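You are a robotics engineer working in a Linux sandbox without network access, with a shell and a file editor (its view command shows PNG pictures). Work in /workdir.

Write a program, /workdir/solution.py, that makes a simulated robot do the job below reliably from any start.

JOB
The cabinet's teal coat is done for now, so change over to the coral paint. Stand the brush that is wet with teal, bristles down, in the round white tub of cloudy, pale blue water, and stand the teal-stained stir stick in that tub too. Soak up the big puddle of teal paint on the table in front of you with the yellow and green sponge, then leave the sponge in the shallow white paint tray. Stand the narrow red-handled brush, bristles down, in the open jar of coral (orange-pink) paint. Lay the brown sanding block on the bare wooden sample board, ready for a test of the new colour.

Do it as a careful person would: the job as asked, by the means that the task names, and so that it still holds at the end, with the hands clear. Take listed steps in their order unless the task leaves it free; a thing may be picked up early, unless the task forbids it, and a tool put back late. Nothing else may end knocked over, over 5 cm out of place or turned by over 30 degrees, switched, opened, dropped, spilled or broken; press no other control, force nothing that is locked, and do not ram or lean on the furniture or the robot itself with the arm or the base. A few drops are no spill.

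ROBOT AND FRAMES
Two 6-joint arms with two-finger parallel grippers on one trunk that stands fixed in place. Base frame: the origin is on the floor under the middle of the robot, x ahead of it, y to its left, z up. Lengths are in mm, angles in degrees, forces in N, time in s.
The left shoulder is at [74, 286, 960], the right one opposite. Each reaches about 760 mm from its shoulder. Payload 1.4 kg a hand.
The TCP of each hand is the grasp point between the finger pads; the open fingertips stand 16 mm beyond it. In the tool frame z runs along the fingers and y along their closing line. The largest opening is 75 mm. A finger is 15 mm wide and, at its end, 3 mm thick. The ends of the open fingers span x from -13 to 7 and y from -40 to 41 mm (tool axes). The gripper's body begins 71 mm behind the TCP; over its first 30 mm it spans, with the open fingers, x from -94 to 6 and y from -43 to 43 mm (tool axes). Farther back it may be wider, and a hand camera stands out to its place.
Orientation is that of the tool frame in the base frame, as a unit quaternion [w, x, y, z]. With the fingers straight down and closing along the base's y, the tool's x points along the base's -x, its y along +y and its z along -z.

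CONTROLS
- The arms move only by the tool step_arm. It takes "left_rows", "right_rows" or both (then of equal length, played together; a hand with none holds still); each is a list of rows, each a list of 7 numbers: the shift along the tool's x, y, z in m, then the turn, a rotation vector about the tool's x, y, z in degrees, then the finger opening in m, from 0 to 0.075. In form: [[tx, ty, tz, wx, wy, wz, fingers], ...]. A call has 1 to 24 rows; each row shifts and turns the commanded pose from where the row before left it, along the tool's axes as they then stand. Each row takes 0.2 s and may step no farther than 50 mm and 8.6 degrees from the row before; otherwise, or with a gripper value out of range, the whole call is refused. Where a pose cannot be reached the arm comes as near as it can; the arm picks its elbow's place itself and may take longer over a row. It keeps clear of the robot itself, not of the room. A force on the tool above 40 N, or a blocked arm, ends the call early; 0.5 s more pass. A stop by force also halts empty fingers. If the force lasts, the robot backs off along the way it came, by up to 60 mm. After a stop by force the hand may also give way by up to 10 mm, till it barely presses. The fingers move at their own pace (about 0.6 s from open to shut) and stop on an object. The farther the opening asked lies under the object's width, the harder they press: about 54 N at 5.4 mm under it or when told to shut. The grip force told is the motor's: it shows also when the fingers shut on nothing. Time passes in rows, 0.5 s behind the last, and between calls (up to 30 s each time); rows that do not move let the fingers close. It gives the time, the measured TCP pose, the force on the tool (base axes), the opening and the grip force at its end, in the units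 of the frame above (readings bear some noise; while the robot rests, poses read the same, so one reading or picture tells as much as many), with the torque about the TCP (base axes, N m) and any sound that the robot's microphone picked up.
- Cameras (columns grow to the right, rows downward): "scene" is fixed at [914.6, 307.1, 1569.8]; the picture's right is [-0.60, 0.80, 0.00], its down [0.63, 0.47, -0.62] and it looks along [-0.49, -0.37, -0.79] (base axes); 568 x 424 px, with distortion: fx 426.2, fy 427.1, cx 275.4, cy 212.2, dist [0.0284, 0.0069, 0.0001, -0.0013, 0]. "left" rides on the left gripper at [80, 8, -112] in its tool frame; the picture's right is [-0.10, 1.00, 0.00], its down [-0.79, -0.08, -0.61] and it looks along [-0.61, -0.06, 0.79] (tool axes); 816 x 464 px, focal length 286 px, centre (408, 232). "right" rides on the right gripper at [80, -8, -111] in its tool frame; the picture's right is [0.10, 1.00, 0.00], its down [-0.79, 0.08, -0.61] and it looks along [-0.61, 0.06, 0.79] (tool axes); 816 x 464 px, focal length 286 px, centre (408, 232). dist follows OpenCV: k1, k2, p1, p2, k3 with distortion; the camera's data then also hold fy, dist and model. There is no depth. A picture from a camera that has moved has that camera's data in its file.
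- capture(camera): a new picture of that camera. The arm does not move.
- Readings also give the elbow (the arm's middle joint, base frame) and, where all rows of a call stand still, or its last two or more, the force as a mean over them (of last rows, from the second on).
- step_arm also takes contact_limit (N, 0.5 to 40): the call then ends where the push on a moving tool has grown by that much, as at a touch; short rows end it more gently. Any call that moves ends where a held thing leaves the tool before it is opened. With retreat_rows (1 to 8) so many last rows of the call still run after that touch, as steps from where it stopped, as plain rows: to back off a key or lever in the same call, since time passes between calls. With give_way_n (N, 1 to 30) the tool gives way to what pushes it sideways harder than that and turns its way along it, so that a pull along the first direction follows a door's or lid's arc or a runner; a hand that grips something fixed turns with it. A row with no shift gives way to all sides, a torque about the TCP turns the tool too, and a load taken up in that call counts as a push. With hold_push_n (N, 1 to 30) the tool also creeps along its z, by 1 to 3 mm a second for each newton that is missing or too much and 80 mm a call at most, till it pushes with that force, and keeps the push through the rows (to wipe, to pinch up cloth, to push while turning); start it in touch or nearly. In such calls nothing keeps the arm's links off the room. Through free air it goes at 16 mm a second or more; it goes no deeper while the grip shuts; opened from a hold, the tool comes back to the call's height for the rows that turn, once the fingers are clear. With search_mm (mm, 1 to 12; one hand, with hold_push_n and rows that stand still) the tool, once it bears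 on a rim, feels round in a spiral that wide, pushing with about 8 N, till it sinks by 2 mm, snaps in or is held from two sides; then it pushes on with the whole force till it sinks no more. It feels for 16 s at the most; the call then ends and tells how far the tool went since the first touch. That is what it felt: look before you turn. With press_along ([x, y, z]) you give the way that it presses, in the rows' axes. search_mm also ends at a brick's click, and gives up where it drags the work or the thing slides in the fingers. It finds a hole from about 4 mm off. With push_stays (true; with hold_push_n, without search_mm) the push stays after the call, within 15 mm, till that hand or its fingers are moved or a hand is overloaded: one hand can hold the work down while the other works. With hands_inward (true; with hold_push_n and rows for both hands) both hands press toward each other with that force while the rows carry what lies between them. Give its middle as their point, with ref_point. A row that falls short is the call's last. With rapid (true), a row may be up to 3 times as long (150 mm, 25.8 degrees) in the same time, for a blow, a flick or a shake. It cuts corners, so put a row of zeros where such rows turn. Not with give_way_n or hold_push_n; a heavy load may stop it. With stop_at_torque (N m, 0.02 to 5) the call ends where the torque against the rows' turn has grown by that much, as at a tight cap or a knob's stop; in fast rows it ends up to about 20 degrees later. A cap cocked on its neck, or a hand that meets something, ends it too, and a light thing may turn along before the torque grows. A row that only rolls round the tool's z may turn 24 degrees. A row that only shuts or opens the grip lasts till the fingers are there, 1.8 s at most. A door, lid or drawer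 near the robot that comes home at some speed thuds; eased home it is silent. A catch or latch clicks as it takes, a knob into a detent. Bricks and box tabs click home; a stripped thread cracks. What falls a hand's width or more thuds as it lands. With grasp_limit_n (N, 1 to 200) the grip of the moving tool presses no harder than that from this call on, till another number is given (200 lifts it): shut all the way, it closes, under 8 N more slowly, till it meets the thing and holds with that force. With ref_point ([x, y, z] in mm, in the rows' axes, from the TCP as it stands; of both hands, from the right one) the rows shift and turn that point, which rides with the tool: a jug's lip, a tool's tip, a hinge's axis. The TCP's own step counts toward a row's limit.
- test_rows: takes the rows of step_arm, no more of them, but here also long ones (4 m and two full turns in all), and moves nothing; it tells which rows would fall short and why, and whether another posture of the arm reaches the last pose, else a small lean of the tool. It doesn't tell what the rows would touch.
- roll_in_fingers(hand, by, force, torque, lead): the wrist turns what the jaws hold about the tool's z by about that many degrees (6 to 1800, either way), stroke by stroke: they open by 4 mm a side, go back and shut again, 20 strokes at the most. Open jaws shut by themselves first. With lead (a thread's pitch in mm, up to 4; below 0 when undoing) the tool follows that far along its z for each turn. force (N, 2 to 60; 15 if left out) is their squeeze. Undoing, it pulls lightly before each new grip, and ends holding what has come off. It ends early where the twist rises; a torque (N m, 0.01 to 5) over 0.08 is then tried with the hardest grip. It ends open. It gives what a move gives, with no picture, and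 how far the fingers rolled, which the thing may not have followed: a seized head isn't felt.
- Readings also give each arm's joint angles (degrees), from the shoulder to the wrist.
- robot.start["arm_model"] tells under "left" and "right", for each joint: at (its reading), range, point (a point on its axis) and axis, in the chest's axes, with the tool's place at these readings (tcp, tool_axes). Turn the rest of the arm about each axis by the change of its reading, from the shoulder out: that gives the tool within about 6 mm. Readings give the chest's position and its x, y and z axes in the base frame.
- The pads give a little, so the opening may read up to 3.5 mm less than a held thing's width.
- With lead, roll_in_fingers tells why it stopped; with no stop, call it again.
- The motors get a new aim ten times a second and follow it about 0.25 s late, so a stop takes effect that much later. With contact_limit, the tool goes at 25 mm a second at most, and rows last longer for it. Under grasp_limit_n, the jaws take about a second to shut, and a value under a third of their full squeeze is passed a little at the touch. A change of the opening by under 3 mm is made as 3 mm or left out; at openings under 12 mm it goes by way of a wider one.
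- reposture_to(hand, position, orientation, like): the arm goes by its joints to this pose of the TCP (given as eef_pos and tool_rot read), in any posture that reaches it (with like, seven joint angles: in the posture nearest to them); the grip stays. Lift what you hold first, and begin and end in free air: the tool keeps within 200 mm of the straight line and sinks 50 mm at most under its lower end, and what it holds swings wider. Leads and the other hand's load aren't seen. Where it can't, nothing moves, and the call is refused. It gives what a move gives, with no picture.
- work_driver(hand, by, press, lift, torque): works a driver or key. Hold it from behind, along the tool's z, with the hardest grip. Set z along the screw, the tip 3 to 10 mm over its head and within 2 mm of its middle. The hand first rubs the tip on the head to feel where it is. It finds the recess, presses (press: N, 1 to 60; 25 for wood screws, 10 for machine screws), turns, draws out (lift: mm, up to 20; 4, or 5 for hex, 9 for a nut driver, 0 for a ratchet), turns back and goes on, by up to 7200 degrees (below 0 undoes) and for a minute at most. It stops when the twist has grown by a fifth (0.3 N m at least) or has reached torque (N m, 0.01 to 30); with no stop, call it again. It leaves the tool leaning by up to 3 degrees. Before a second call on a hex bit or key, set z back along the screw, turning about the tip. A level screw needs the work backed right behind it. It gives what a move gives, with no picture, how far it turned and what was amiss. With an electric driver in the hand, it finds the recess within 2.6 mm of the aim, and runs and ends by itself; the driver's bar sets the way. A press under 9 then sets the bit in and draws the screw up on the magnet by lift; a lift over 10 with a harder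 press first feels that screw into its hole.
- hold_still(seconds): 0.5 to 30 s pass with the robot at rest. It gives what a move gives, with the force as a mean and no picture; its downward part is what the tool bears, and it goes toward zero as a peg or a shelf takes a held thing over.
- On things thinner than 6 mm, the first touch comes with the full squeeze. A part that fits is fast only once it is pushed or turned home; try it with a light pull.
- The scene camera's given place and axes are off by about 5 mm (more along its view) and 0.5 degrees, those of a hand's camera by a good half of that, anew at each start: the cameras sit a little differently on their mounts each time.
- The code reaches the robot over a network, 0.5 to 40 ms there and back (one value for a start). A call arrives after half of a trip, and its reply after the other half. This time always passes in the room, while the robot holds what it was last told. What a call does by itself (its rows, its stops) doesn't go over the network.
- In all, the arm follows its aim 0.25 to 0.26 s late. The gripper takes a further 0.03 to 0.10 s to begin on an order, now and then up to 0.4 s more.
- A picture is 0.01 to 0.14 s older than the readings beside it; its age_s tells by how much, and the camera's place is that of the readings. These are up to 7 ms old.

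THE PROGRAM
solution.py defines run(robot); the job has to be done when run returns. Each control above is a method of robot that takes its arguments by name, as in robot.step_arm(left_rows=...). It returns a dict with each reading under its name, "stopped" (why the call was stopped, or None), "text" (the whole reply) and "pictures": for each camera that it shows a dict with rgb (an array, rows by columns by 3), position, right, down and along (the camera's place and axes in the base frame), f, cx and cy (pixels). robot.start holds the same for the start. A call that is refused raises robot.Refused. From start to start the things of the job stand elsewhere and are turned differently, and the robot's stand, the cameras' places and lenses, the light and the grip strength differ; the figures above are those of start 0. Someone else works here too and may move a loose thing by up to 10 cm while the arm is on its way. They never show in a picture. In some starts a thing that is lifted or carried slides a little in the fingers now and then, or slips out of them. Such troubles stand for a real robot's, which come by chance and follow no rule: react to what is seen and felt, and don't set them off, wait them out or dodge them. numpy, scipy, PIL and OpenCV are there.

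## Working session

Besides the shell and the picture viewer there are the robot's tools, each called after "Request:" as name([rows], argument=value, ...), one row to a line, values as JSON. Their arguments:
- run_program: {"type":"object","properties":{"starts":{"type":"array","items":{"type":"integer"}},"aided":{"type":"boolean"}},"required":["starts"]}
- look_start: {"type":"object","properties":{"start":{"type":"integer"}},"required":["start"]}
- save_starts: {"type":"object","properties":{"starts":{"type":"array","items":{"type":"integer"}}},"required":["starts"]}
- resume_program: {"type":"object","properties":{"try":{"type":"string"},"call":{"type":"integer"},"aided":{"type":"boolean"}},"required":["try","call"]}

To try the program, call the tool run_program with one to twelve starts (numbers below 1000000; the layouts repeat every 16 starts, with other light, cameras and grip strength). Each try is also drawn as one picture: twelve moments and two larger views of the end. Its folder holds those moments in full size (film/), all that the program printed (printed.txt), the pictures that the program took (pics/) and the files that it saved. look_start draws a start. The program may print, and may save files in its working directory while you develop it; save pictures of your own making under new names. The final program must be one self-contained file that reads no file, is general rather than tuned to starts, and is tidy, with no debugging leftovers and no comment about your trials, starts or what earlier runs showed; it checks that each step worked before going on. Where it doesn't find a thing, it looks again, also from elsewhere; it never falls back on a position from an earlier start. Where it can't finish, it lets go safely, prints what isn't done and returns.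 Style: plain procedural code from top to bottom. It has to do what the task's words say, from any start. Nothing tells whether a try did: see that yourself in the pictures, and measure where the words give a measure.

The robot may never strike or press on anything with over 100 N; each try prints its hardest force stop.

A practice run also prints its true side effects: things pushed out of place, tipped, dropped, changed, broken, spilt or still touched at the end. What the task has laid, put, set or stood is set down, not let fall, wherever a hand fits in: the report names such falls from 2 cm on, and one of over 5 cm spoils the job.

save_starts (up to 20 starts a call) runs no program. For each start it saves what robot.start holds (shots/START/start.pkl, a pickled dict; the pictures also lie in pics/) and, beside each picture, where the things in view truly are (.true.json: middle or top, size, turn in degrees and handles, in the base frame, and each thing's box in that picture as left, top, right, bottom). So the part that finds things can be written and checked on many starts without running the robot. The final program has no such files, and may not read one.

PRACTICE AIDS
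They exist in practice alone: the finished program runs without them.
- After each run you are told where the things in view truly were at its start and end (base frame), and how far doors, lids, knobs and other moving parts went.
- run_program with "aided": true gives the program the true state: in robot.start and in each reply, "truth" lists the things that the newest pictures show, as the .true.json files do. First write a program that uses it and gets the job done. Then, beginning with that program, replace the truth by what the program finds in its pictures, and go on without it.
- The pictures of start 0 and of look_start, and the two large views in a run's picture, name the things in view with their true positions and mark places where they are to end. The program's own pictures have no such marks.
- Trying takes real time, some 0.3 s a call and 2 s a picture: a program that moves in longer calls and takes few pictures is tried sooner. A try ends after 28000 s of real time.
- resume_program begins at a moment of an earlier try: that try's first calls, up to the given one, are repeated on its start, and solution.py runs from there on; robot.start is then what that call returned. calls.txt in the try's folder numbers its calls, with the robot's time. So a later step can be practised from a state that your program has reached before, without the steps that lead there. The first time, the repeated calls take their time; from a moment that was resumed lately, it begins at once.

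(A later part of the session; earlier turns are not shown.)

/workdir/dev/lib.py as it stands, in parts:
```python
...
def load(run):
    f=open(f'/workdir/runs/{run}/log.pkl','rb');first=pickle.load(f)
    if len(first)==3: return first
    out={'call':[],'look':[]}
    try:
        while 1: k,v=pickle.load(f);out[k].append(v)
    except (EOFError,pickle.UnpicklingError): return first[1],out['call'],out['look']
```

Request:
run_program(starts=[304,305,306,307,308,309,310,311], aided=false)

```text
start 304: the program ran to its end; ended at 406 s after 219 calls; force stops 0; side effects: none; picture: runs/025_start304/film.png
truly, at the start (base frame, mm): wet paint brush middle [330.0, -281.0, 727.0], turned -84.0 degrees; brush water tub middle [549.0, -131.0, 770.0], turned 1.0 degrees; used stir stick middle [430.0, -330.0, 722.0], turned -90.0 degrees; wax sponge middle [512.0, -274.0, 736.0]; white paint tray middle [620.0, -290.0, 730.0], turned -90.0 degrees; sanding block middle [427.0, 129.0, 735.0], turned 79.0 degrees; bare sample board middle [669.0, 210.0, 727.0], turned -68.0 degrees; narrow paint brush middle [357.0, 166.0, 725.0], turned -89.0 degrees; coral paint jar middle [406.0, -32.0, 754.0], turned -94.0 degrees
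truly, at the end (base frame, mm): wet paint brush middle [581.0, -109.0, 814.0], turned -150.0 degrees; brush water tub middle [549.0, -130.0, 770.0], turned 0.0 degrees; used stir stick middle [584.0, -161.0, 812.0], turned 135.0 degrees; wax sponge middle [620.0, -290.0, 740.0]; white paint tray middle [621.0, -290.0, 730.0], turned -90.0 degrees; sanding block middle [675.0, 210.0, 749.0], turned 142.0 degrees; bare sample board middle [669.0, 210.0, 727.0], turned -68.0 degrees; narrow paint brush middle [415.0, -79.0, 810.0], turned 101.0 degrees; coral paint jar middle [406.0, -32.0, 754.0], turned -94.0 degrees; coral paint jar lid middle [400.0, 700.0, 727.0], turned -90.0 degrees
truly, parts that move: hair dryer switch slides from 0 (shut) to 26 (open) mm: -0 at the start, -0 to -0 on the way, -0 at the end; mirror door turns from 0 (shut) to 120 (open) degrees: 0 at the start, 0 to 0 on the way, 0 at the end

start 305: the program ran to its end; ended at 420 s after 228 calls; force stops 0; side effects: none; picture: runs/025_start305/film.png
truly, at the start (base frame, mm): wet paint brush middle [400.0, -238.0, 727.0], turned -90.0 degrees; brush water tub middle [653.0, -48.0, 770.0], turned 176.0 degrees; used stir stick middle [480.0, -280.0, 722.0], turned -90.0 degrees; wax sponge middle [540.0, -230.0, 736.0]; white paint tray middle [668.0, -255.0, 730.0], turned 89.0 degrees; sanding block middle [499.0, 249.0, 735.0], turned -90.0 degrees; bare sample board middle [676.0, 150.0, 727.0], turned 178.0 degrees; narrow paint brush middle [428.0, 311.0, 725.0], turned -97.0 degrees; coral paint jar middle [495.0, 65.0, 754.0], turned -30.0 degrees
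truly, at the end (base frame, mm): wet paint brush middle [697.0, -58.0, 820.0], turned 166.0 degrees; brush water tub middle [653.0, -48.0, 770.0], turned 176.0 degrees; used stir stick middle [666.0, -89.0, 808.0], turned 114.0 degrees; wax sponge middle [671.0, -254.0, 740.0]; white paint tray middle [668.0, -255.0, 730.0], turned 89.0 degrees; sanding block middle [659.0, 149.0, 749.0], turned -13.0 degrees; bare sample board middle [676.0, 150.0, 727.0], turned 178.0 degrees; narrow paint brush middle [507.0, 19.0, 810.0], turned 104.0 degrees; coral paint jar middle [495.0, 65.0, 754.0], turned -30.0 degrees; coral paint jar lid middle [450.0, 750.0, 727.0], turned -90.0 degrees
truly, parts that move: hair dryer switch slides from 0 (shut) to 26 (open) mm: -0 at the start, -0 to -0 on the way, -0 at the end
Setback: the red brush needs another grasp

start 306: the program ran to its end; ended at 390 s after 212 calls; force stops 0; side effects: none; picture: runs/025_start306/film.png
truly, at the start (base frame, mm): wet paint brush middle [450.0, -238.0, 727.0], turned -90.0 degrees; brush water tub middle [680.0, -22.0, 770.0], turned 70.0 degrees; used stir stick middle [511.0, -337.0, 722.0], turned 81.0 degrees; wax sponge middle [594.0, -224.0, 736.0]; white paint tray middle [731.0, -267.0, 730.0], turned -86.0 degrees; sanding block middle [559.0, 344.0, 735.0], turned -102.0 degrees; bare sample board middle [770.0, 189.0, 727.0], turned 108.0 degrees; narrow paint brush middle [509.0, 155.0, 725.0], turned 174.0 degrees; coral paint jar middle [515.0, 24.0, 754.0], turned -129.0 degrees
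truly, at the end (base frame, mm): wet paint brush middle [716.0, -49.0, 821.0], turned 143.0 degrees; brush water tub middle [680.0, -22.0, 770.0], turned 70.0 degrees; used stir stick middle [647.0, -50.0, 808.0], turned 9.0 degrees; wax sponge middle [734.0, -267.0, 740.0]; white paint tray middle [731.0, -267.0, 730.0], turned -86.0 degrees; sanding block middle [765.0, 217.0, 749.0], turned 177.0 degrees; bare sample board middle [770.0, 189.0, 727.0], turned 108.0 degrees; narrow paint brush middle [526.0, -24.0, 811.0], turned 102.0 degrees; coral paint jar middle [515.0, 24.0, 754.0], turned -129.0 degrees
truly, parts that move: hair dryer switch slides from 0 (shut) to 26 (open) mm: -0 at the start, -0 to -0 on the way, -0 at the end

start 307: the program ran to its end; ended at 364 s after 215 calls; force stops 0; side effects: none; picture: runs/025_start307/film.png
truly, at the start (base frame, mm): wet paint brush middle [400.0, -238.0, 727.0], turned -90.0 degrees; brush water tub middle [645.0, -77.0, 770.0], turned -88.0 degrees; used stir stick middle [468.0, -278.0, 722.0], turned 84.0 degrees; wax sponge middle [530.0, -232.0, 736.0]; white paint tray middle [670.0, -240.0, 730.0], turned -90.0 degrees; sanding block middle [469.0, 227.0, 735.0], turned 92.0 degrees; bare sample board middle [631.0, 260.0, 727.0], turned 177.0 degrees; narrow paint brush middle [400.0, 259.0, 725.0], turned -84.0 degrees; coral paint jar middle [666.0, 94.0, 754.0], turned -61.0 degrees
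truly, at the end (base frame, mm): wet paint brush middle [684.0, -96.0, 819.0], turned 155.0 degrees; brush water tub middle [645.0, -77.0, 770.0], turned -88.0 degrees; used stir stick middle [683.0, -54.0, 809.0], turned -156.0 degrees; wax sponge middle [669.0, -239.0, 740.0]; white paint tray middle [670.0, -240.0, 730.0], turned -90.0 degrees; sanding block middle [630.0, 262.0, 749.0], turned 177.0 degrees; bare sample board middle [631.0, 260.0, 727.0], turned 177.0 degrees; narrow paint brush middle [672.0, 48.0, 810.0], turned 98.0 degrees; coral paint jar middle [666.0, 94.0, 754.0], turned -61.0 degrees
truly, parts that move: hair dryer switch slides from 0 (shut) to 26 (open) mm: -0 at the start, -0 to -0 on the way, -0 at the end

start 308: the program ran to its end; ended at 412 s after 236 calls; force stops 0; side effects: none; picture: runs/025_start308/film.png
truly, at the start (base frame, mm): wet paint brush middle [400.0, -188.0, 727.0], turned -90.0 degrees; brush water tub middle [688.0, 48.0, 770.0], turned -134.0 degrees; used stir stick middle [480.0, -230.0, 722.0], turned -90.0 degrees; wax sponge middle [536.0, -188.0, 736.0]; white paint tray middle [678.0, -175.0, 730.0], turned 90.0 degrees; sanding block middle [517.0, 263.0, 735.0], turned -94.0 degrees; bare sample board middle [690.0, 315.0, 727.0], turned -24.0 degrees; narrow paint brush middle [416.0, 209.0, 725.0], turned -93.0 degrees; coral paint jar middle [535.0, 92.0, 754.0], turned 78.0 degrees
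truly, at the end (base frame, mm): wet paint brush middle [712.0, 10.0, 824.0], turned 119.0 degrees; brush water tub middle [688.0, 48.0, 770.0], turned -134.0 degrees; used stir stick middle [661.0, 11.0, 811.0], turned 44.0 degrees; wax sponge middle [679.0, -174.0, 740.0]; white paint tray middle [679.0, -175.0, 730.0], turned 90.0 degrees; sanding block middle [694.0, 317.0, 749.0], turned -13.0 degrees; bare sample board middle [691.0, 315.0, 727.0], turned -24.0 degrees; narrow paint brush middle [562.0, 49.0, 811.0], turned 122.0 degrees; coral paint jar middle [535.0, 92.0, 754.0], turned 78.0 degrees
truly, parts that move: hair dryer switch slides from 0 (shut) to 26 (open) mm: -0 at the start, -0 to -0 on the way, -0 at the end; mirror door turns from 0 (shut) to 120 (open) degrees: 0 at the start, 0 to 0 on the way, 0 at the end
Setback: the stir stick slipped out of the fingers

start 309: the program ran to its end; ended at 428 s after 233 calls; force stops 0; side effects: none; picture: runs/025_start309/film.png
truly, at the start (base frame, mm): wet paint brush middle [450.0, -238.0, 727.0], turned -90.0 degrees; brush water tub middle [660.0, -100.0, 770.0], turned -90.0 degrees; used stir stick middle [521.0, -309.0, 722.0], turned -104.0 degrees; wax sponge middle [611.0, -307.0, 736.0]; white paint tray middle [734.0, -263.0, 730.0], turned 94.0 degrees; sanding block middle [547.0, 149.0, 735.0], turned 0.0 degrees; bare sample board middle [760.0, 204.0, 727.0], turned 0.0 degrees; narrow paint brush middle [419.0, 173.0, 725.0], turned -105.0 degrees; coral paint jar middle [669.0, 24.0, 754.0], turned -177.0 degrees
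truly, at the end (base frame, mm): wet paint brush middle [701.0, -115.0, 819.0], turned 160.0 degrees; brush water tub middle [660.0, -100.0, 770.0], turned -90.0 degrees; used stir stick middle [635.0, -137.0, 809.0], turned 25.0 degrees; wax sponge middle [732.0, -261.0, 740.0]; white paint tray middle [734.0, -263.0, 730.0], turned 94.0 degrees; sanding block middle [746.0, 205.0, 749.0], turned 1.0 degrees; bare sample board middle [760.0, 204.0, 727.0], turned 0.0 degrees; narrow paint brush middle [664.0, -27.0, 813.0], turned 84.0 degrees; coral paint jar middle [669.0, 24.0, 754.0], turned -177.0 degrees
truly, parts that move: hair dryer switch slides from 0 (shut) to 26 (open) mm: -0 at the start, -0 to -0 on the way, -0 at the end
Setback: the teal brush needs another grasp
Setback: the sanding block has slid in the fingers

start 310: the program ran to its end; ended at 387 s after 222 calls; force stops 0; side effects: none; picture: runs/025_start310/film.png
truly, at the start (base frame, mm): wet paint brush middle [397.0, -176.0, 727.0], turned -87.0 degrees; brush water tub middle [685.0, -37.0, 770.0], turned -102.0 degrees; used stir stick middle [456.0, -331.0, 722.0], turned -85.0 degrees; wax sponge middle [538.0, -199.0, 736.0]; white paint tray middle [670.0, -190.0, 730.0], turned -90.0 degrees; sanding block middle [489.0, 298.0, 735.0], turned -65.0 degrees; bare sample board middle [670.0, 324.0, 727.0], turned 38.0 degrees; narrow paint brush middle [411.0, 349.0, 725.0], turned -89.0 degrees; coral paint jar middle [486.0, 84.0, 754.0], turned 160.0 degrees
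truly, at the end (base frame, mm): wet paint brush middle [684.0, 7.0, 820.0], turned -89.0 degrees; brush water tub middle [685.0, -37.0, 770.0], turned -102.0 degrees; used stir stick middle [640.0, -35.0, 811.0], turned 13.0 degrees; wax sponge middle [676.0, -189.0, 740.0]; white paint tray middle [672.0, -190.0, 730.0], turned -90.0 degrees; sanding block middle [659.0, 314.0, 749.0], turned 28.0 degrees; bare sample board middle [670.0, 324.0, 727.0], turned 38.0 degrees; narrow paint brush middle [504.0, 39.0, 811.0], turned 113.0 degrees; coral paint jar middle [486.0, 84.0, 754.0], turned 160.0 degrees
truly, parts that move: hair dryer switch slides from 0 (shut) to 26 (open) mm: -0 at the start, -0 to -0 on the way, -0 at the end

start 311: the program ran to its end; ended at 433 s after 237 calls; force stops 0; side effects: none; picture: runs/025_start311/film.png
truly, at the start (base frame, mm): wet paint brush middle [382.0, -255.0, 727.0], turned -72.0 degrees; brush water tub middle [640.0, -91.0, 770.0], turned 168.0 degrees; used stir stick middle [470.0, -422.0, 722.0], turned 12.0 degrees; wax sponge middle [520.0, -273.0, 736.0]; white paint tray middle [670.0, -240.0, 730.0], turned -90.0 degrees; sanding block middle [490.0, 137.0, 735.0], turned -79.0 degrees; bare sample board middle [667.0, 283.0, 727.0], turned -26.0 degrees; narrow paint brush middle [432.0, 256.0, 725.0], turned -169.0 degrees; coral paint jar middle [734.0, 54.0, 754.0], turned -42.0 degrees
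truly, at the end (base frame, mm): wet paint brush middle [680.0, -110.0, 820.0], turned 155.0 degrees; brush water tub middle [640.0, -91.0, 770.0], turned 168.0 degrees; used stir stick middle [609.0, -124.0, 823.0], turned 41.0 degrees; wax sponge middle [671.0, -240.0, 740.0]; white paint tray middle [670.0, -240.0, 730.0], turned -90.0 degrees; sanding block middle [669.0, 283.0, 749.0], turned -27.0 degrees; bare sample board middle [667.0, 283.0, 727.0], turned -26.0 degrees; narrow paint brush middle [716.0, 11.0, 809.0], turned 66.0 degrees; coral paint jar middle [734.0, 54.0, 754.0], turned -42.0 degrees
truly, parts that move: hair dryer switch slides from 0 (shut) to 26 (open) mm: -0 at the start, -0 to -0 on the way, -0 at the end; mirror door turns from 0 (shut) to 120 (open) degrees: 0 at the start, 0 to 0 on the way, 0 at the end
```

```bash
cd /workdir; export OMP_NUM_THREADS=1; cat > dev/t_end2.py <<'P'
import sys,glob,cv2,numpy as np,json
tiles=[]
for run in sys.argv[1:]:
    sc=sorted(glob.glob(f'/workdir/runs/{run}/pics/*_scene.png'));film=sorted(glob.glob(f'/workdir/runs/{run}/film/*.png'))
    d=json.load(open(sc[0][:-3]+'json'));p=np.array(d['position']);R=np.array([d['right'],d['down'],d['along']]).T
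    l=(np.array([570,0,760.])-p)@R;u=(l[:2]/l[2]*d['f']+[d['cx'],d['cy']]).astype(int)
    def crop(f):
        im=cv2.imread(f);im=cv2.resize(im,(568,424));im=cv2.copyMakeBorder(im,200,200,200,200,0)
        return cv2.resize(im[u[1]+90:u[1]+310,u[0]+45:u[0]+355],None,fx=1.5,fy=1.5,interpolation=cv2.INTER_CUBIC)
    t=np.hstack([crop(sc[1]),crop(film[-1])]);cv2.putText(t,run[4:],(5,20),0,.6,(0,0,255),2);tiles.append(t)
while len(tiles)%2: tiles.append(0*tiles[0])
cv2.imwrite('/workdir/dev/v.png',np.vstack([np.hstack(tiles[i:i+2]) for i in range(0,len(tiles),2)]))
P
python dev/t_end2.py 025_start3{04,05,06,07,08,09,10,11}; cmp solution.py dev/final_v8.py && echo same
```

```text
same
```

View /workdir/dev/v.png

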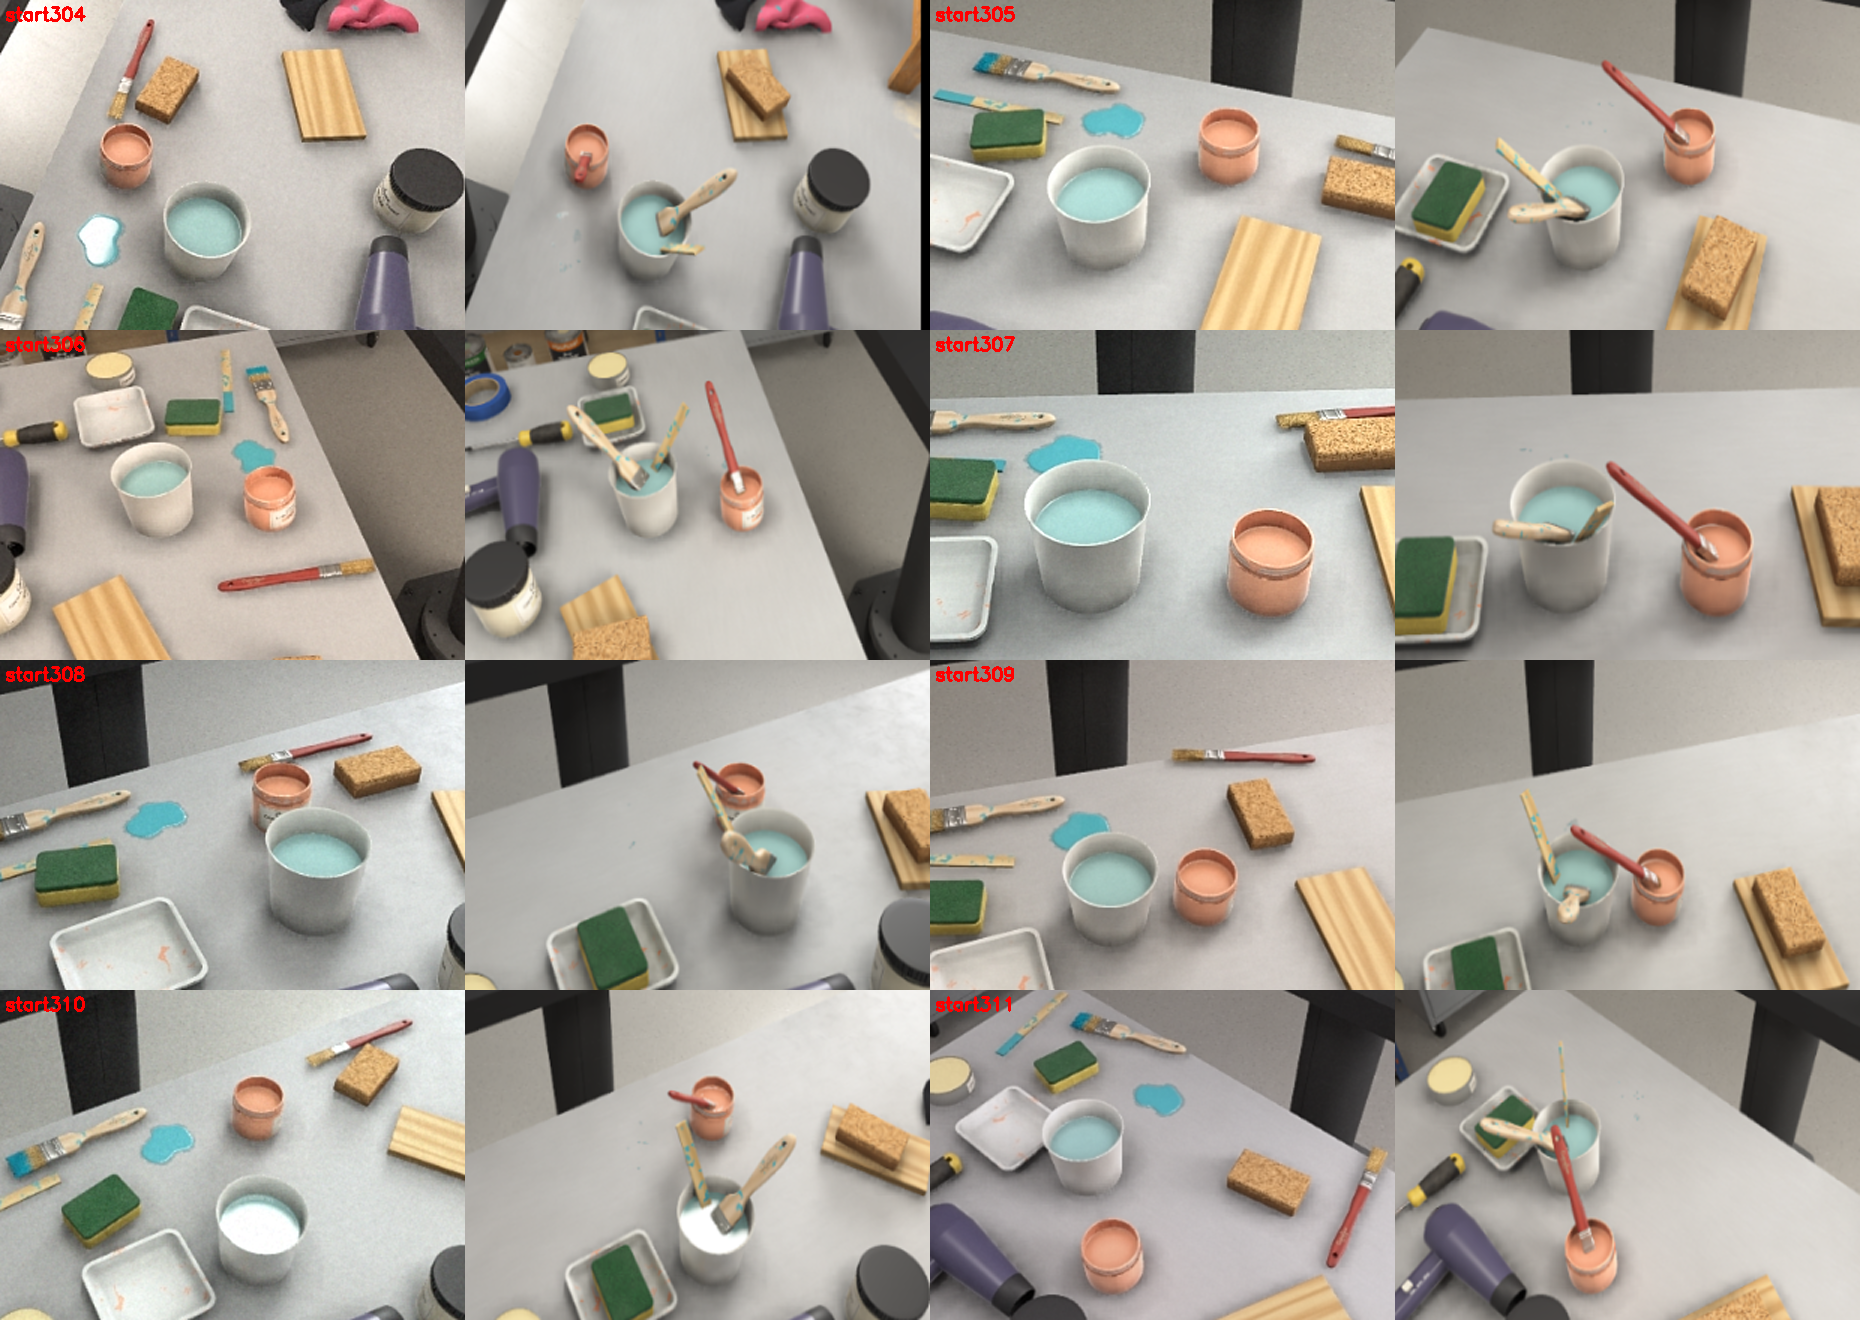

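Request:
run_program(starts=[312,313,314,315,316,317,318,319], aided=false)

```text
start 312: the program ran to its end; ended at 390 s after 217 calls; force stops 0; side effects: none; picture: runs/026_start312/film.png
truly, at the start (base frame, mm): wet paint brush middle [389.0, -289.0, 727.0], turned 88.0 degrees; brush water tub middle [631.0, -75.0, 770.0], turned 86.0 degrees; used stir stick middle [480.0, -280.0, 722.0], turned -90.0 degrees; wax sponge middle [544.0, -258.0, 736.0]; white paint tray middle [670.0, -240.0, 730.0], turned -90.0 degrees; sanding block middle [507.0, 271.0, 735.0], turned 157.0 degrees; bare sample board middle [703.0, 177.0, 727.0], turned -170.0 degrees; narrow paint brush middle [410.0, 246.0, 725.0], turned -93.0 degrees; coral paint jar middle [446.0, 50.0, 754.0], turned -43.0 degrees
truly, at the end (base frame, mm): wet paint brush middle [631.0, -33.0, 818.0], turned -91.0 degrees; brush water tub middle [631.0, -75.0, 770.0], turned 86.0 degrees; used stir stick middle [584.0, -71.0, 812.0], turned 8.0 degrees; wax sponge middle [674.0, -240.0, 740.0]; white paint tray middle [671.0, -240.0, 730.0], turned -90.0 degrees; sanding block middle [689.0, 176.0, 749.0], turned -170.0 degrees; bare sample board middle [703.0, 177.0, 727.0], turned -170.0 degrees; narrow paint brush middle [457.0, 4.0, 811.0], turned 103.0 degrees; coral paint jar middle [446.0, 50.0, 754.0], turned -43.0 degrees; coral paint jar lid middle [450.0, 750.0, 727.0], turned -90.0 degrees
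truly, parts that move: hair dryer switch slides from 0 (shut) to 26 (open) mm: -0 at the start, -0 to -0 on the way, -0 at the end

start 313: the program ran to its end; ended at 403 s after 230 calls; force stops 0; side effects: none; picture: runs/026_start313/film.png
truly, at the start (base frame, mm): wet paint brush middle [383.0, -190.0, 727.0], turned -83.0 degrees; brush water tub middle [610.0, -50.0, 770.0], turned -90.0 degrees; used stir stick middle [483.0, -248.0, 722.0], turned -91.0 degrees; wax sponge middle [546.0, -266.0, 736.0]; white paint tray middle [675.0, -216.0, 730.0], turned -87.0 degrees; sanding block middle [494.0, 265.0, 735.0], turned 128.0 degrees; bare sample board middle [683.0, 261.0, 727.0], turned 11.0 degrees; narrow paint brush middle [398.0, 221.0, 725.0], turned -90.0 degrees; coral paint jar middle [619.0, 83.0, 754.0], turned 142.0 degrees
truly, at the end (base frame, mm): wet paint brush middle [652.0, -60.0, 819.0], turned 167.0 degrees; brush water tub middle [610.0, -50.0, 770.0], turned -90.0 degrees; used stir stick middle [597.0, -94.0, 811.0], turned 51.0 degrees; wax sponge middle [680.0, -215.0, 740.0]; white paint tray middle [677.0, -216.0, 730.0], turned -87.0 degrees; sanding block middle [650.0, 263.0, 749.0], turned -170.0 degrees; bare sample board middle [683.0, 261.0, 727.0], turned 11.0 degrees; narrow paint brush middle [606.0, 35.0, 811.0], turned 74.0 degrees; coral paint jar middle [619.0, 82.0, 754.0], turned 142.0 degrees
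truly, parts that move: hair dryer switch slides from 0 (shut) to 26 (open) mm: -0 at the start, -0 to -0 on the way, -0 at the end

start 314: the program ran to its end; ended at 525 s after 280 calls; force stops 0; side effects: none; picture: runs/026_start314/film.png
truly, at the start (base frame, mm): wet paint brush middle [450.0, -238.0, 727.0], turned -90.0 degrees; brush water tub middle [711.0, -98.0, 770.0], turned 176.0 degrees; used stir stick middle [479.0, -405.0, 722.0], turned 10.0 degrees; wax sponge middle [586.0, -277.0, 736.0]; white paint tray middle [720.0, -240.0, 730.0], turned -90.0 degrees; sanding block middle [552.0, 328.0, 735.0], turned -177.0 degrees; bare sample board middle [773.0, 225.0, 727.0], turned -13.0 degrees; narrow paint brush middle [421.0, 106.0, 725.0], turned 80.0 degrees; coral paint jar middle [681.0, 23.0, 754.0], turned 89.0 degrees
truly, at the end (base frame, mm): wet paint brush middle [672.0, -77.0, 824.0], turned -29.0 degrees; brush water tub middle [711.0, -98.0, 770.0], turned 176.0 degrees; used stir stick middle [687.0, -137.0, 824.0], turned 59.0 degrees; wax sponge middle [723.0, -239.0, 740.0]; white paint tray middle [720.0, -240.0, 730.0], turned -90.0 degrees; sanding block middle [746.0, 222.0, 749.0], turned 177.0 degrees; bare sample board middle [773.0, 225.0, 727.0], turned -13.0 degrees; narrow paint brush middle [638.0, 8.0, 820.0], turned 15.0 degrees; coral paint jar middle [681.0, 23.0, 754.0], turned 89.0 degrees
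truly, parts that move: hair dryer switch slides from 0 (shut) to 26 (open) mm: -0 at the start, -0 to -0 on the way, -0 at the end
Setback: the stir stick slipped out of the fingers

start 315: the program ran to its end; ended at 411 s after 227 calls; force stops 0; side effects: none; picture: runs/026_start315/film.png
truly, at the start (base frame, mm): wet paint brush middle [350.0, -288.0, 727.0], turned -90.0 degrees; brush water tub middle [605.0, -147.0, 770.0], turned -174.0 degrees; used stir stick middle [416.0, -323.0, 722.0], turned 95.0 degrees; wax sponge middle [502.0, -300.0, 736.0]; white paint tray middle [620.0, -290.0, 730.0], turned -90.0 degrees; sanding block middle [463.0, 172.0, 735.0], turned -99.0 degrees; bare sample board middle [624.0, 238.0, 727.0], turned 44.0 degrees; narrow paint brush middle [337.0, 71.0, 725.0], turned 115.0 degrees; coral paint jar middle [498.0, -22.0, 754.0], turned 167.0 degrees
truly, at the end (base frame, mm): wet paint brush middle [638.0, -119.0, 818.0], turned -139.0 degrees; brush water tub middle [605.0, -147.0, 770.0], turned -174.0 degrees; used stir stick middle [645.0, -170.0, 812.0], turned 148.0 degrees; wax sponge middle [620.0, -290.0, 740.0]; white paint tray middle [619.0, -290.0, 730.0], turned -90.0 degrees; sanding block middle [625.0, 240.0, 749.0], turned 44.0 degrees; bare sample board middle [624.0, 238.0, 727.0], turned 44.0 degrees; narrow paint brush middle [530.0, -55.0, 810.0], turned 134.0 degrees; coral paint jar middle [498.0, -22.0, 754.0], turned 167.0 degrees; coral paint jar lid middle [400.0, 700.0, 727.0], turned -90.0 degrees
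truly, parts that move: hair dryer switch slides from 0 (shut) to 26 (open) mm: -0 at the start, -0 to -0 on the way, -0 at the end; mirror door turns from 0 (shut) to 120 (open) degrees: 0 at the start, 0 to 0 on the way, 0 at the end

start 316: the program ran to its end; ended at 394 s after 220 calls; force stops 0; side effects: none; picture: runs/026_start316/film.png
truly, at the start (base frame, mm): wet paint brush middle [350.0, -238.0, 727.0], turned -90.0 degrees; brush water tub middle [630.0, -107.0, 770.0], turned -86.0 degrees; used stir stick middle [417.0, -319.0, 722.0], turned -76.0 degrees; wax sponge middle [510.0, -260.0, 736.0]; white paint tray middle [628.0, -248.0, 730.0], turned -2.0 degrees; sanding block middle [448.0, 232.0, 735.0], turned 76.0 degrees; bare sample board middle [642.0, 214.0, 727.0], turned 53.0 degrees; narrow paint brush middle [327.0, 134.0, 725.0], turned -105.0 degrees; coral paint jar middle [454.0, 55.0, 754.0], turned -124.0 degrees
truly, at the end (base frame, mm): wet paint brush middle [644.0, -67.0, 818.0], turned -109.0 degrees; brush water tub middle [630.0, -107.0, 770.0], turned -86.0 degrees; used stir stick middle [588.0, -87.0, 812.0], turned -15.0 degrees; wax sponge middle [630.0, -248.0, 740.0]; white paint tray middle [631.0, -248.0, 730.0], turned -1.0 degrees; sanding block middle [644.0, 215.0, 749.0], turned -137.0 degrees; bare sample board middle [642.0, 214.0, 727.0], turned 53.0 degrees; narrow paint brush middle [452.0, 6.0, 812.0], turned 87.0 degrees; coral paint jar middle [454.0, 55.0, 754.0], turned -124.0 degrees; coral paint jar lid middle [400.0, 750.0, 727.0], turned -90.0 degrees
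truly, parts that move: hair dryer switch slides from 0 (shut) to 26 (open) mm: -0 at the start, -0 to -0 on the way, -0 at the end

start 317: the program ran to its end; ended at 377 s after 212 calls; force stops 0; side effects: none; picture: runs/026_start317/film.png
truly, at the start (base frame, mm): wet paint brush middle [401.0, -243.0, 727.0], turned -95.0 degrees; brush water tub middle [675.0, -20.0, 770.0], turned -130.0 degrees; used stir stick middle [480.0, -280.0, 722.0], turned -90.0 degrees; wax sponge middle [529.0, -268.0, 736.0]; white paint tray middle [658.0, -257.0, 730.0], turned -106.0 degrees; sanding block middle [468.0, 142.0, 735.0], turned -59.0 degrees; bare sample board middle [684.0, 239.0, 727.0], turned 10.0 degrees; narrow paint brush middle [431.0, 337.0, 725.0], turned -91.0 degrees; coral paint jar middle [487.0, 14.0, 754.0], turned 79.0 degrees
truly, at the end (base frame, mm): wet paint brush middle [706.0, -51.0, 821.0], turned 132.0 degrees; brush water tub middle [675.0, -20.0, 770.0], turned -130.0 degrees; used stir stick middle [648.0, -54.0, 809.0], turned 39.0 degrees; wax sponge middle [659.0, -255.0, 740.0]; white paint tray middle [657.0, -257.0, 730.0], turned -106.0 degrees; sanding block middle [672.0, 239.0, 749.0], turned 11.0 degrees; bare sample board middle [684.0, 239.0, 727.0], turned 10.0 degrees; narrow paint brush middle [511.0, -28.0, 810.0], turned 120.0 degrees; coral paint jar middle [487.0, 14.0, 754.0], turned 79.0 degrees; coral paint jar lid middle [450.0, 750.0, 727.0], turned -90.0 degrees
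truly, parts that move: hair dryer switch slides from 0 (shut) to 26 (open) mm: -0 at the start, -0 to -0 on the way, -0 at the end

start 318: the program ran to its end; ended at 450 s after 248 calls; force stops 0; side effects: none; picture: runs/026_start318/film.png
truly, at the start (base frame, mm): wet paint brush middle [418.0, -225.0, 727.0], turned -107.0 degrees; brush water tub middle [721.0, -40.0, 770.0], turned 73.0 degrees; used stir stick middle [501.0, -328.0, 722.0], turned -92.0 degrees; wax sponge middle [560.0, -260.0, 736.0]; white paint tray middle [670.0, -240.0, 730.0], turned -90.0 degrees; sanding block middle [507.0, 221.0, 735.0], turned -84.0 degrees; bare sample board middle [708.0, 262.0, 727.0], turned -140.0 degrees; narrow paint brush middle [411.0, 214.0, 725.0], turned 105.0 degrees; coral paint jar middle [585.0, -54.0, 754.0], turned -109.0 degrees
truly, at the end (base frame, mm): wet paint brush middle [705.0, 2.0, 820.0], turned -69.0 degrees; brush water tub middle [721.0, -40.0, 770.0], turned 73.0 degrees; used stir stick middle [685.0, -62.0, 807.0], turned 68.0 degrees; wax sponge middle [668.0, -239.0, 740.0]; white paint tray middle [672.0, -240.0, 730.0], turned -90.0 degrees; sanding block middle [696.0, 254.0, 749.0], turned 21.0 degrees; bare sample board middle [708.0, 262.0, 727.0], turned -140.0 degrees; narrow paint brush middle [578.0, -104.0, 811.0], turned 83.0 degrees; coral paint jar middle [585.0, -54.0, 754.0], turned -109.0 degrees; coral paint jar lid middle [450.0, 750.0, 727.0], turned -90.0 degrees
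truly, parts that move: hair dryer switch slides from 0 (shut) to 26 (open) mm: -0 at the start, -0 to -0 on the way, -0 at the end; mirror door turns from 0 (shut) to 120 (open) degrees: 0 at the start, 0 to 0 on the way, 0 at the end

start 319: the program ran to its end; ended at 402 s after 234 calls; force stops 0; side effects: none; picture: runs/026_start319/film.png
truly, at the start (base frame, mm): wet paint brush middle [400.0, -188.0, 727.0], turned -90.0 degrees; brush water tub middle [618.0, -40.0, 770.0], turned 175.0 degrees; used stir stick middle [480.0, -230.0, 722.0], turned -90.0 degrees; wax sponge middle [540.0, -208.0, 736.0]; white paint tray middle [676.0, -213.0, 730.0], turned 2.0 degrees; sanding block middle [409.0, 178.0, 735.0], turned 0.0 degrees; bare sample board middle [642.0, 277.0, 727.0], turned 125.0 degrees; narrow paint brush middle [372.0, 334.0, 725.0], turned -106.0 degrees; coral paint jar middle [459.0, 59.0, 754.0], turned 178.0 degrees
truly, at the end (base frame, mm): wet paint brush middle [630.0, 0.0, 818.0], turned -106.0 degrees; brush water tub middle [618.0, -40.0, 770.0], turned 175.0 degrees; used stir stick middle [573.0, -37.0, 811.0], turned 21.0 degrees; wax sponge middle [677.0, -212.0, 740.0]; white paint tray middle [676.0, -213.0, 730.0], turned 2.0 degrees; sanding block middle [645.0, 273.0, 749.0], turned -45.0 degrees; bare sample board middle [642.0, 277.0, 727.0], turned 125.0 degrees; narrow paint brush middle [459.0, 12.0, 811.0], turned 92.0 degrees; coral paint jar middle [459.0, 59.0, 754.0], turned 178.0 degrees
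truly, parts that move: hair dryer switch slides from 0 (shut) to 26 (open) mm: -0 at the start, -0 to -0 on the way, -0 at the end
Setback: the stir stick slipped out of the fingers
```

```bash
cd /workdir; cmp solution.py dev/final_v8.py && echo same; python dev/t_end2.py 026_start3{12,13,14,15,16,17,18,19}; ls -la dev/v.png; cat dev/t_end2.py
```

```text
same
-rw-r--r-- 1 agent agent 3093186 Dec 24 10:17 dev/v.png
import sys,glob,cv2,numpy as np,json
tiles=[]
for run in sys.argv[1:]:
    sc=sorted(glob.glob(f'/workdir/runs/{run}/pics/*_scene.png'));film=sorted(glob.glob(f'/workdir/runs/{run}/film/*.png'))
    d=json.load(open(sc[0][:-3]+'json'));p=np.array(d['position']);R=np.array([d['right'],d['down'],d['along']]).T
    l=(np.array([570,0,760.])-p)@R;u=(l[:2]/l[2]*d['f']+[d['cx'],d['cy']]).astype(int)
    def crop(f):
        im=cv2.imread(f);im=cv2.resize(im,(568,424));im=cv2.copyMakeBorder(im,200,200,200,200,0)
        return cv2.resize(im[u[1]+90:u[1]+310,u[0]+45:u[0]+355],None,fx=1.5,fy=1.5,interpolation=cv2.INTER_CUBIC)
    t=np.hstack([crop(sc[1]),crop(film[-1])]);cv2.putText(t,run[4:],(5,20),0,.6,(0,0,255),2);tiles.append(t)
while len(tiles)%2: tiles.append(0*tiles[0])
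cv2.imwrite('/workdir/dev/v.png',np.vstack([np.hstack(tiles[i:i+2]) for i in range(0,len(tiles),2)]))
```

View /workdir/dev/v.png

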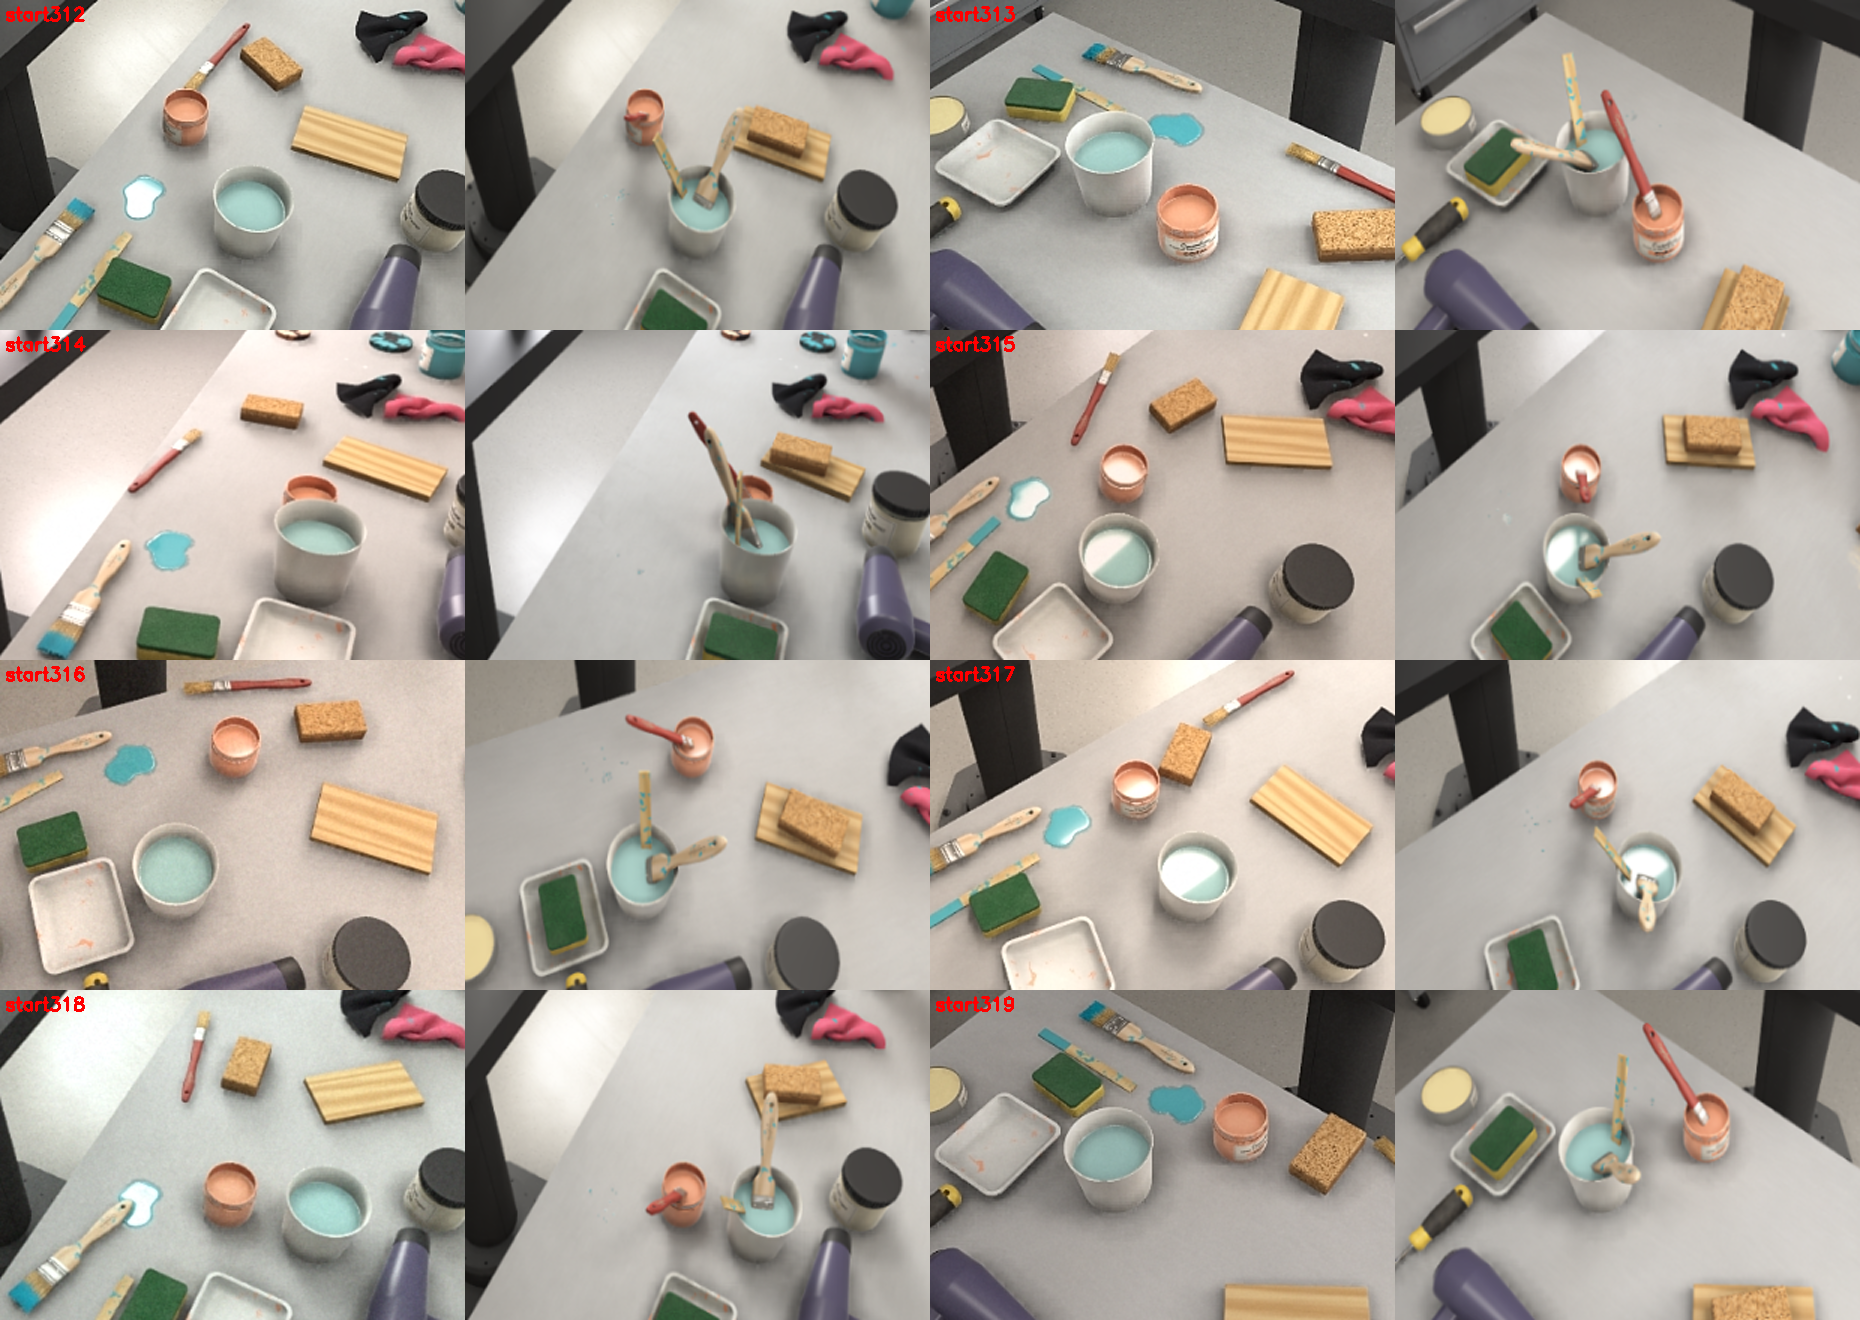

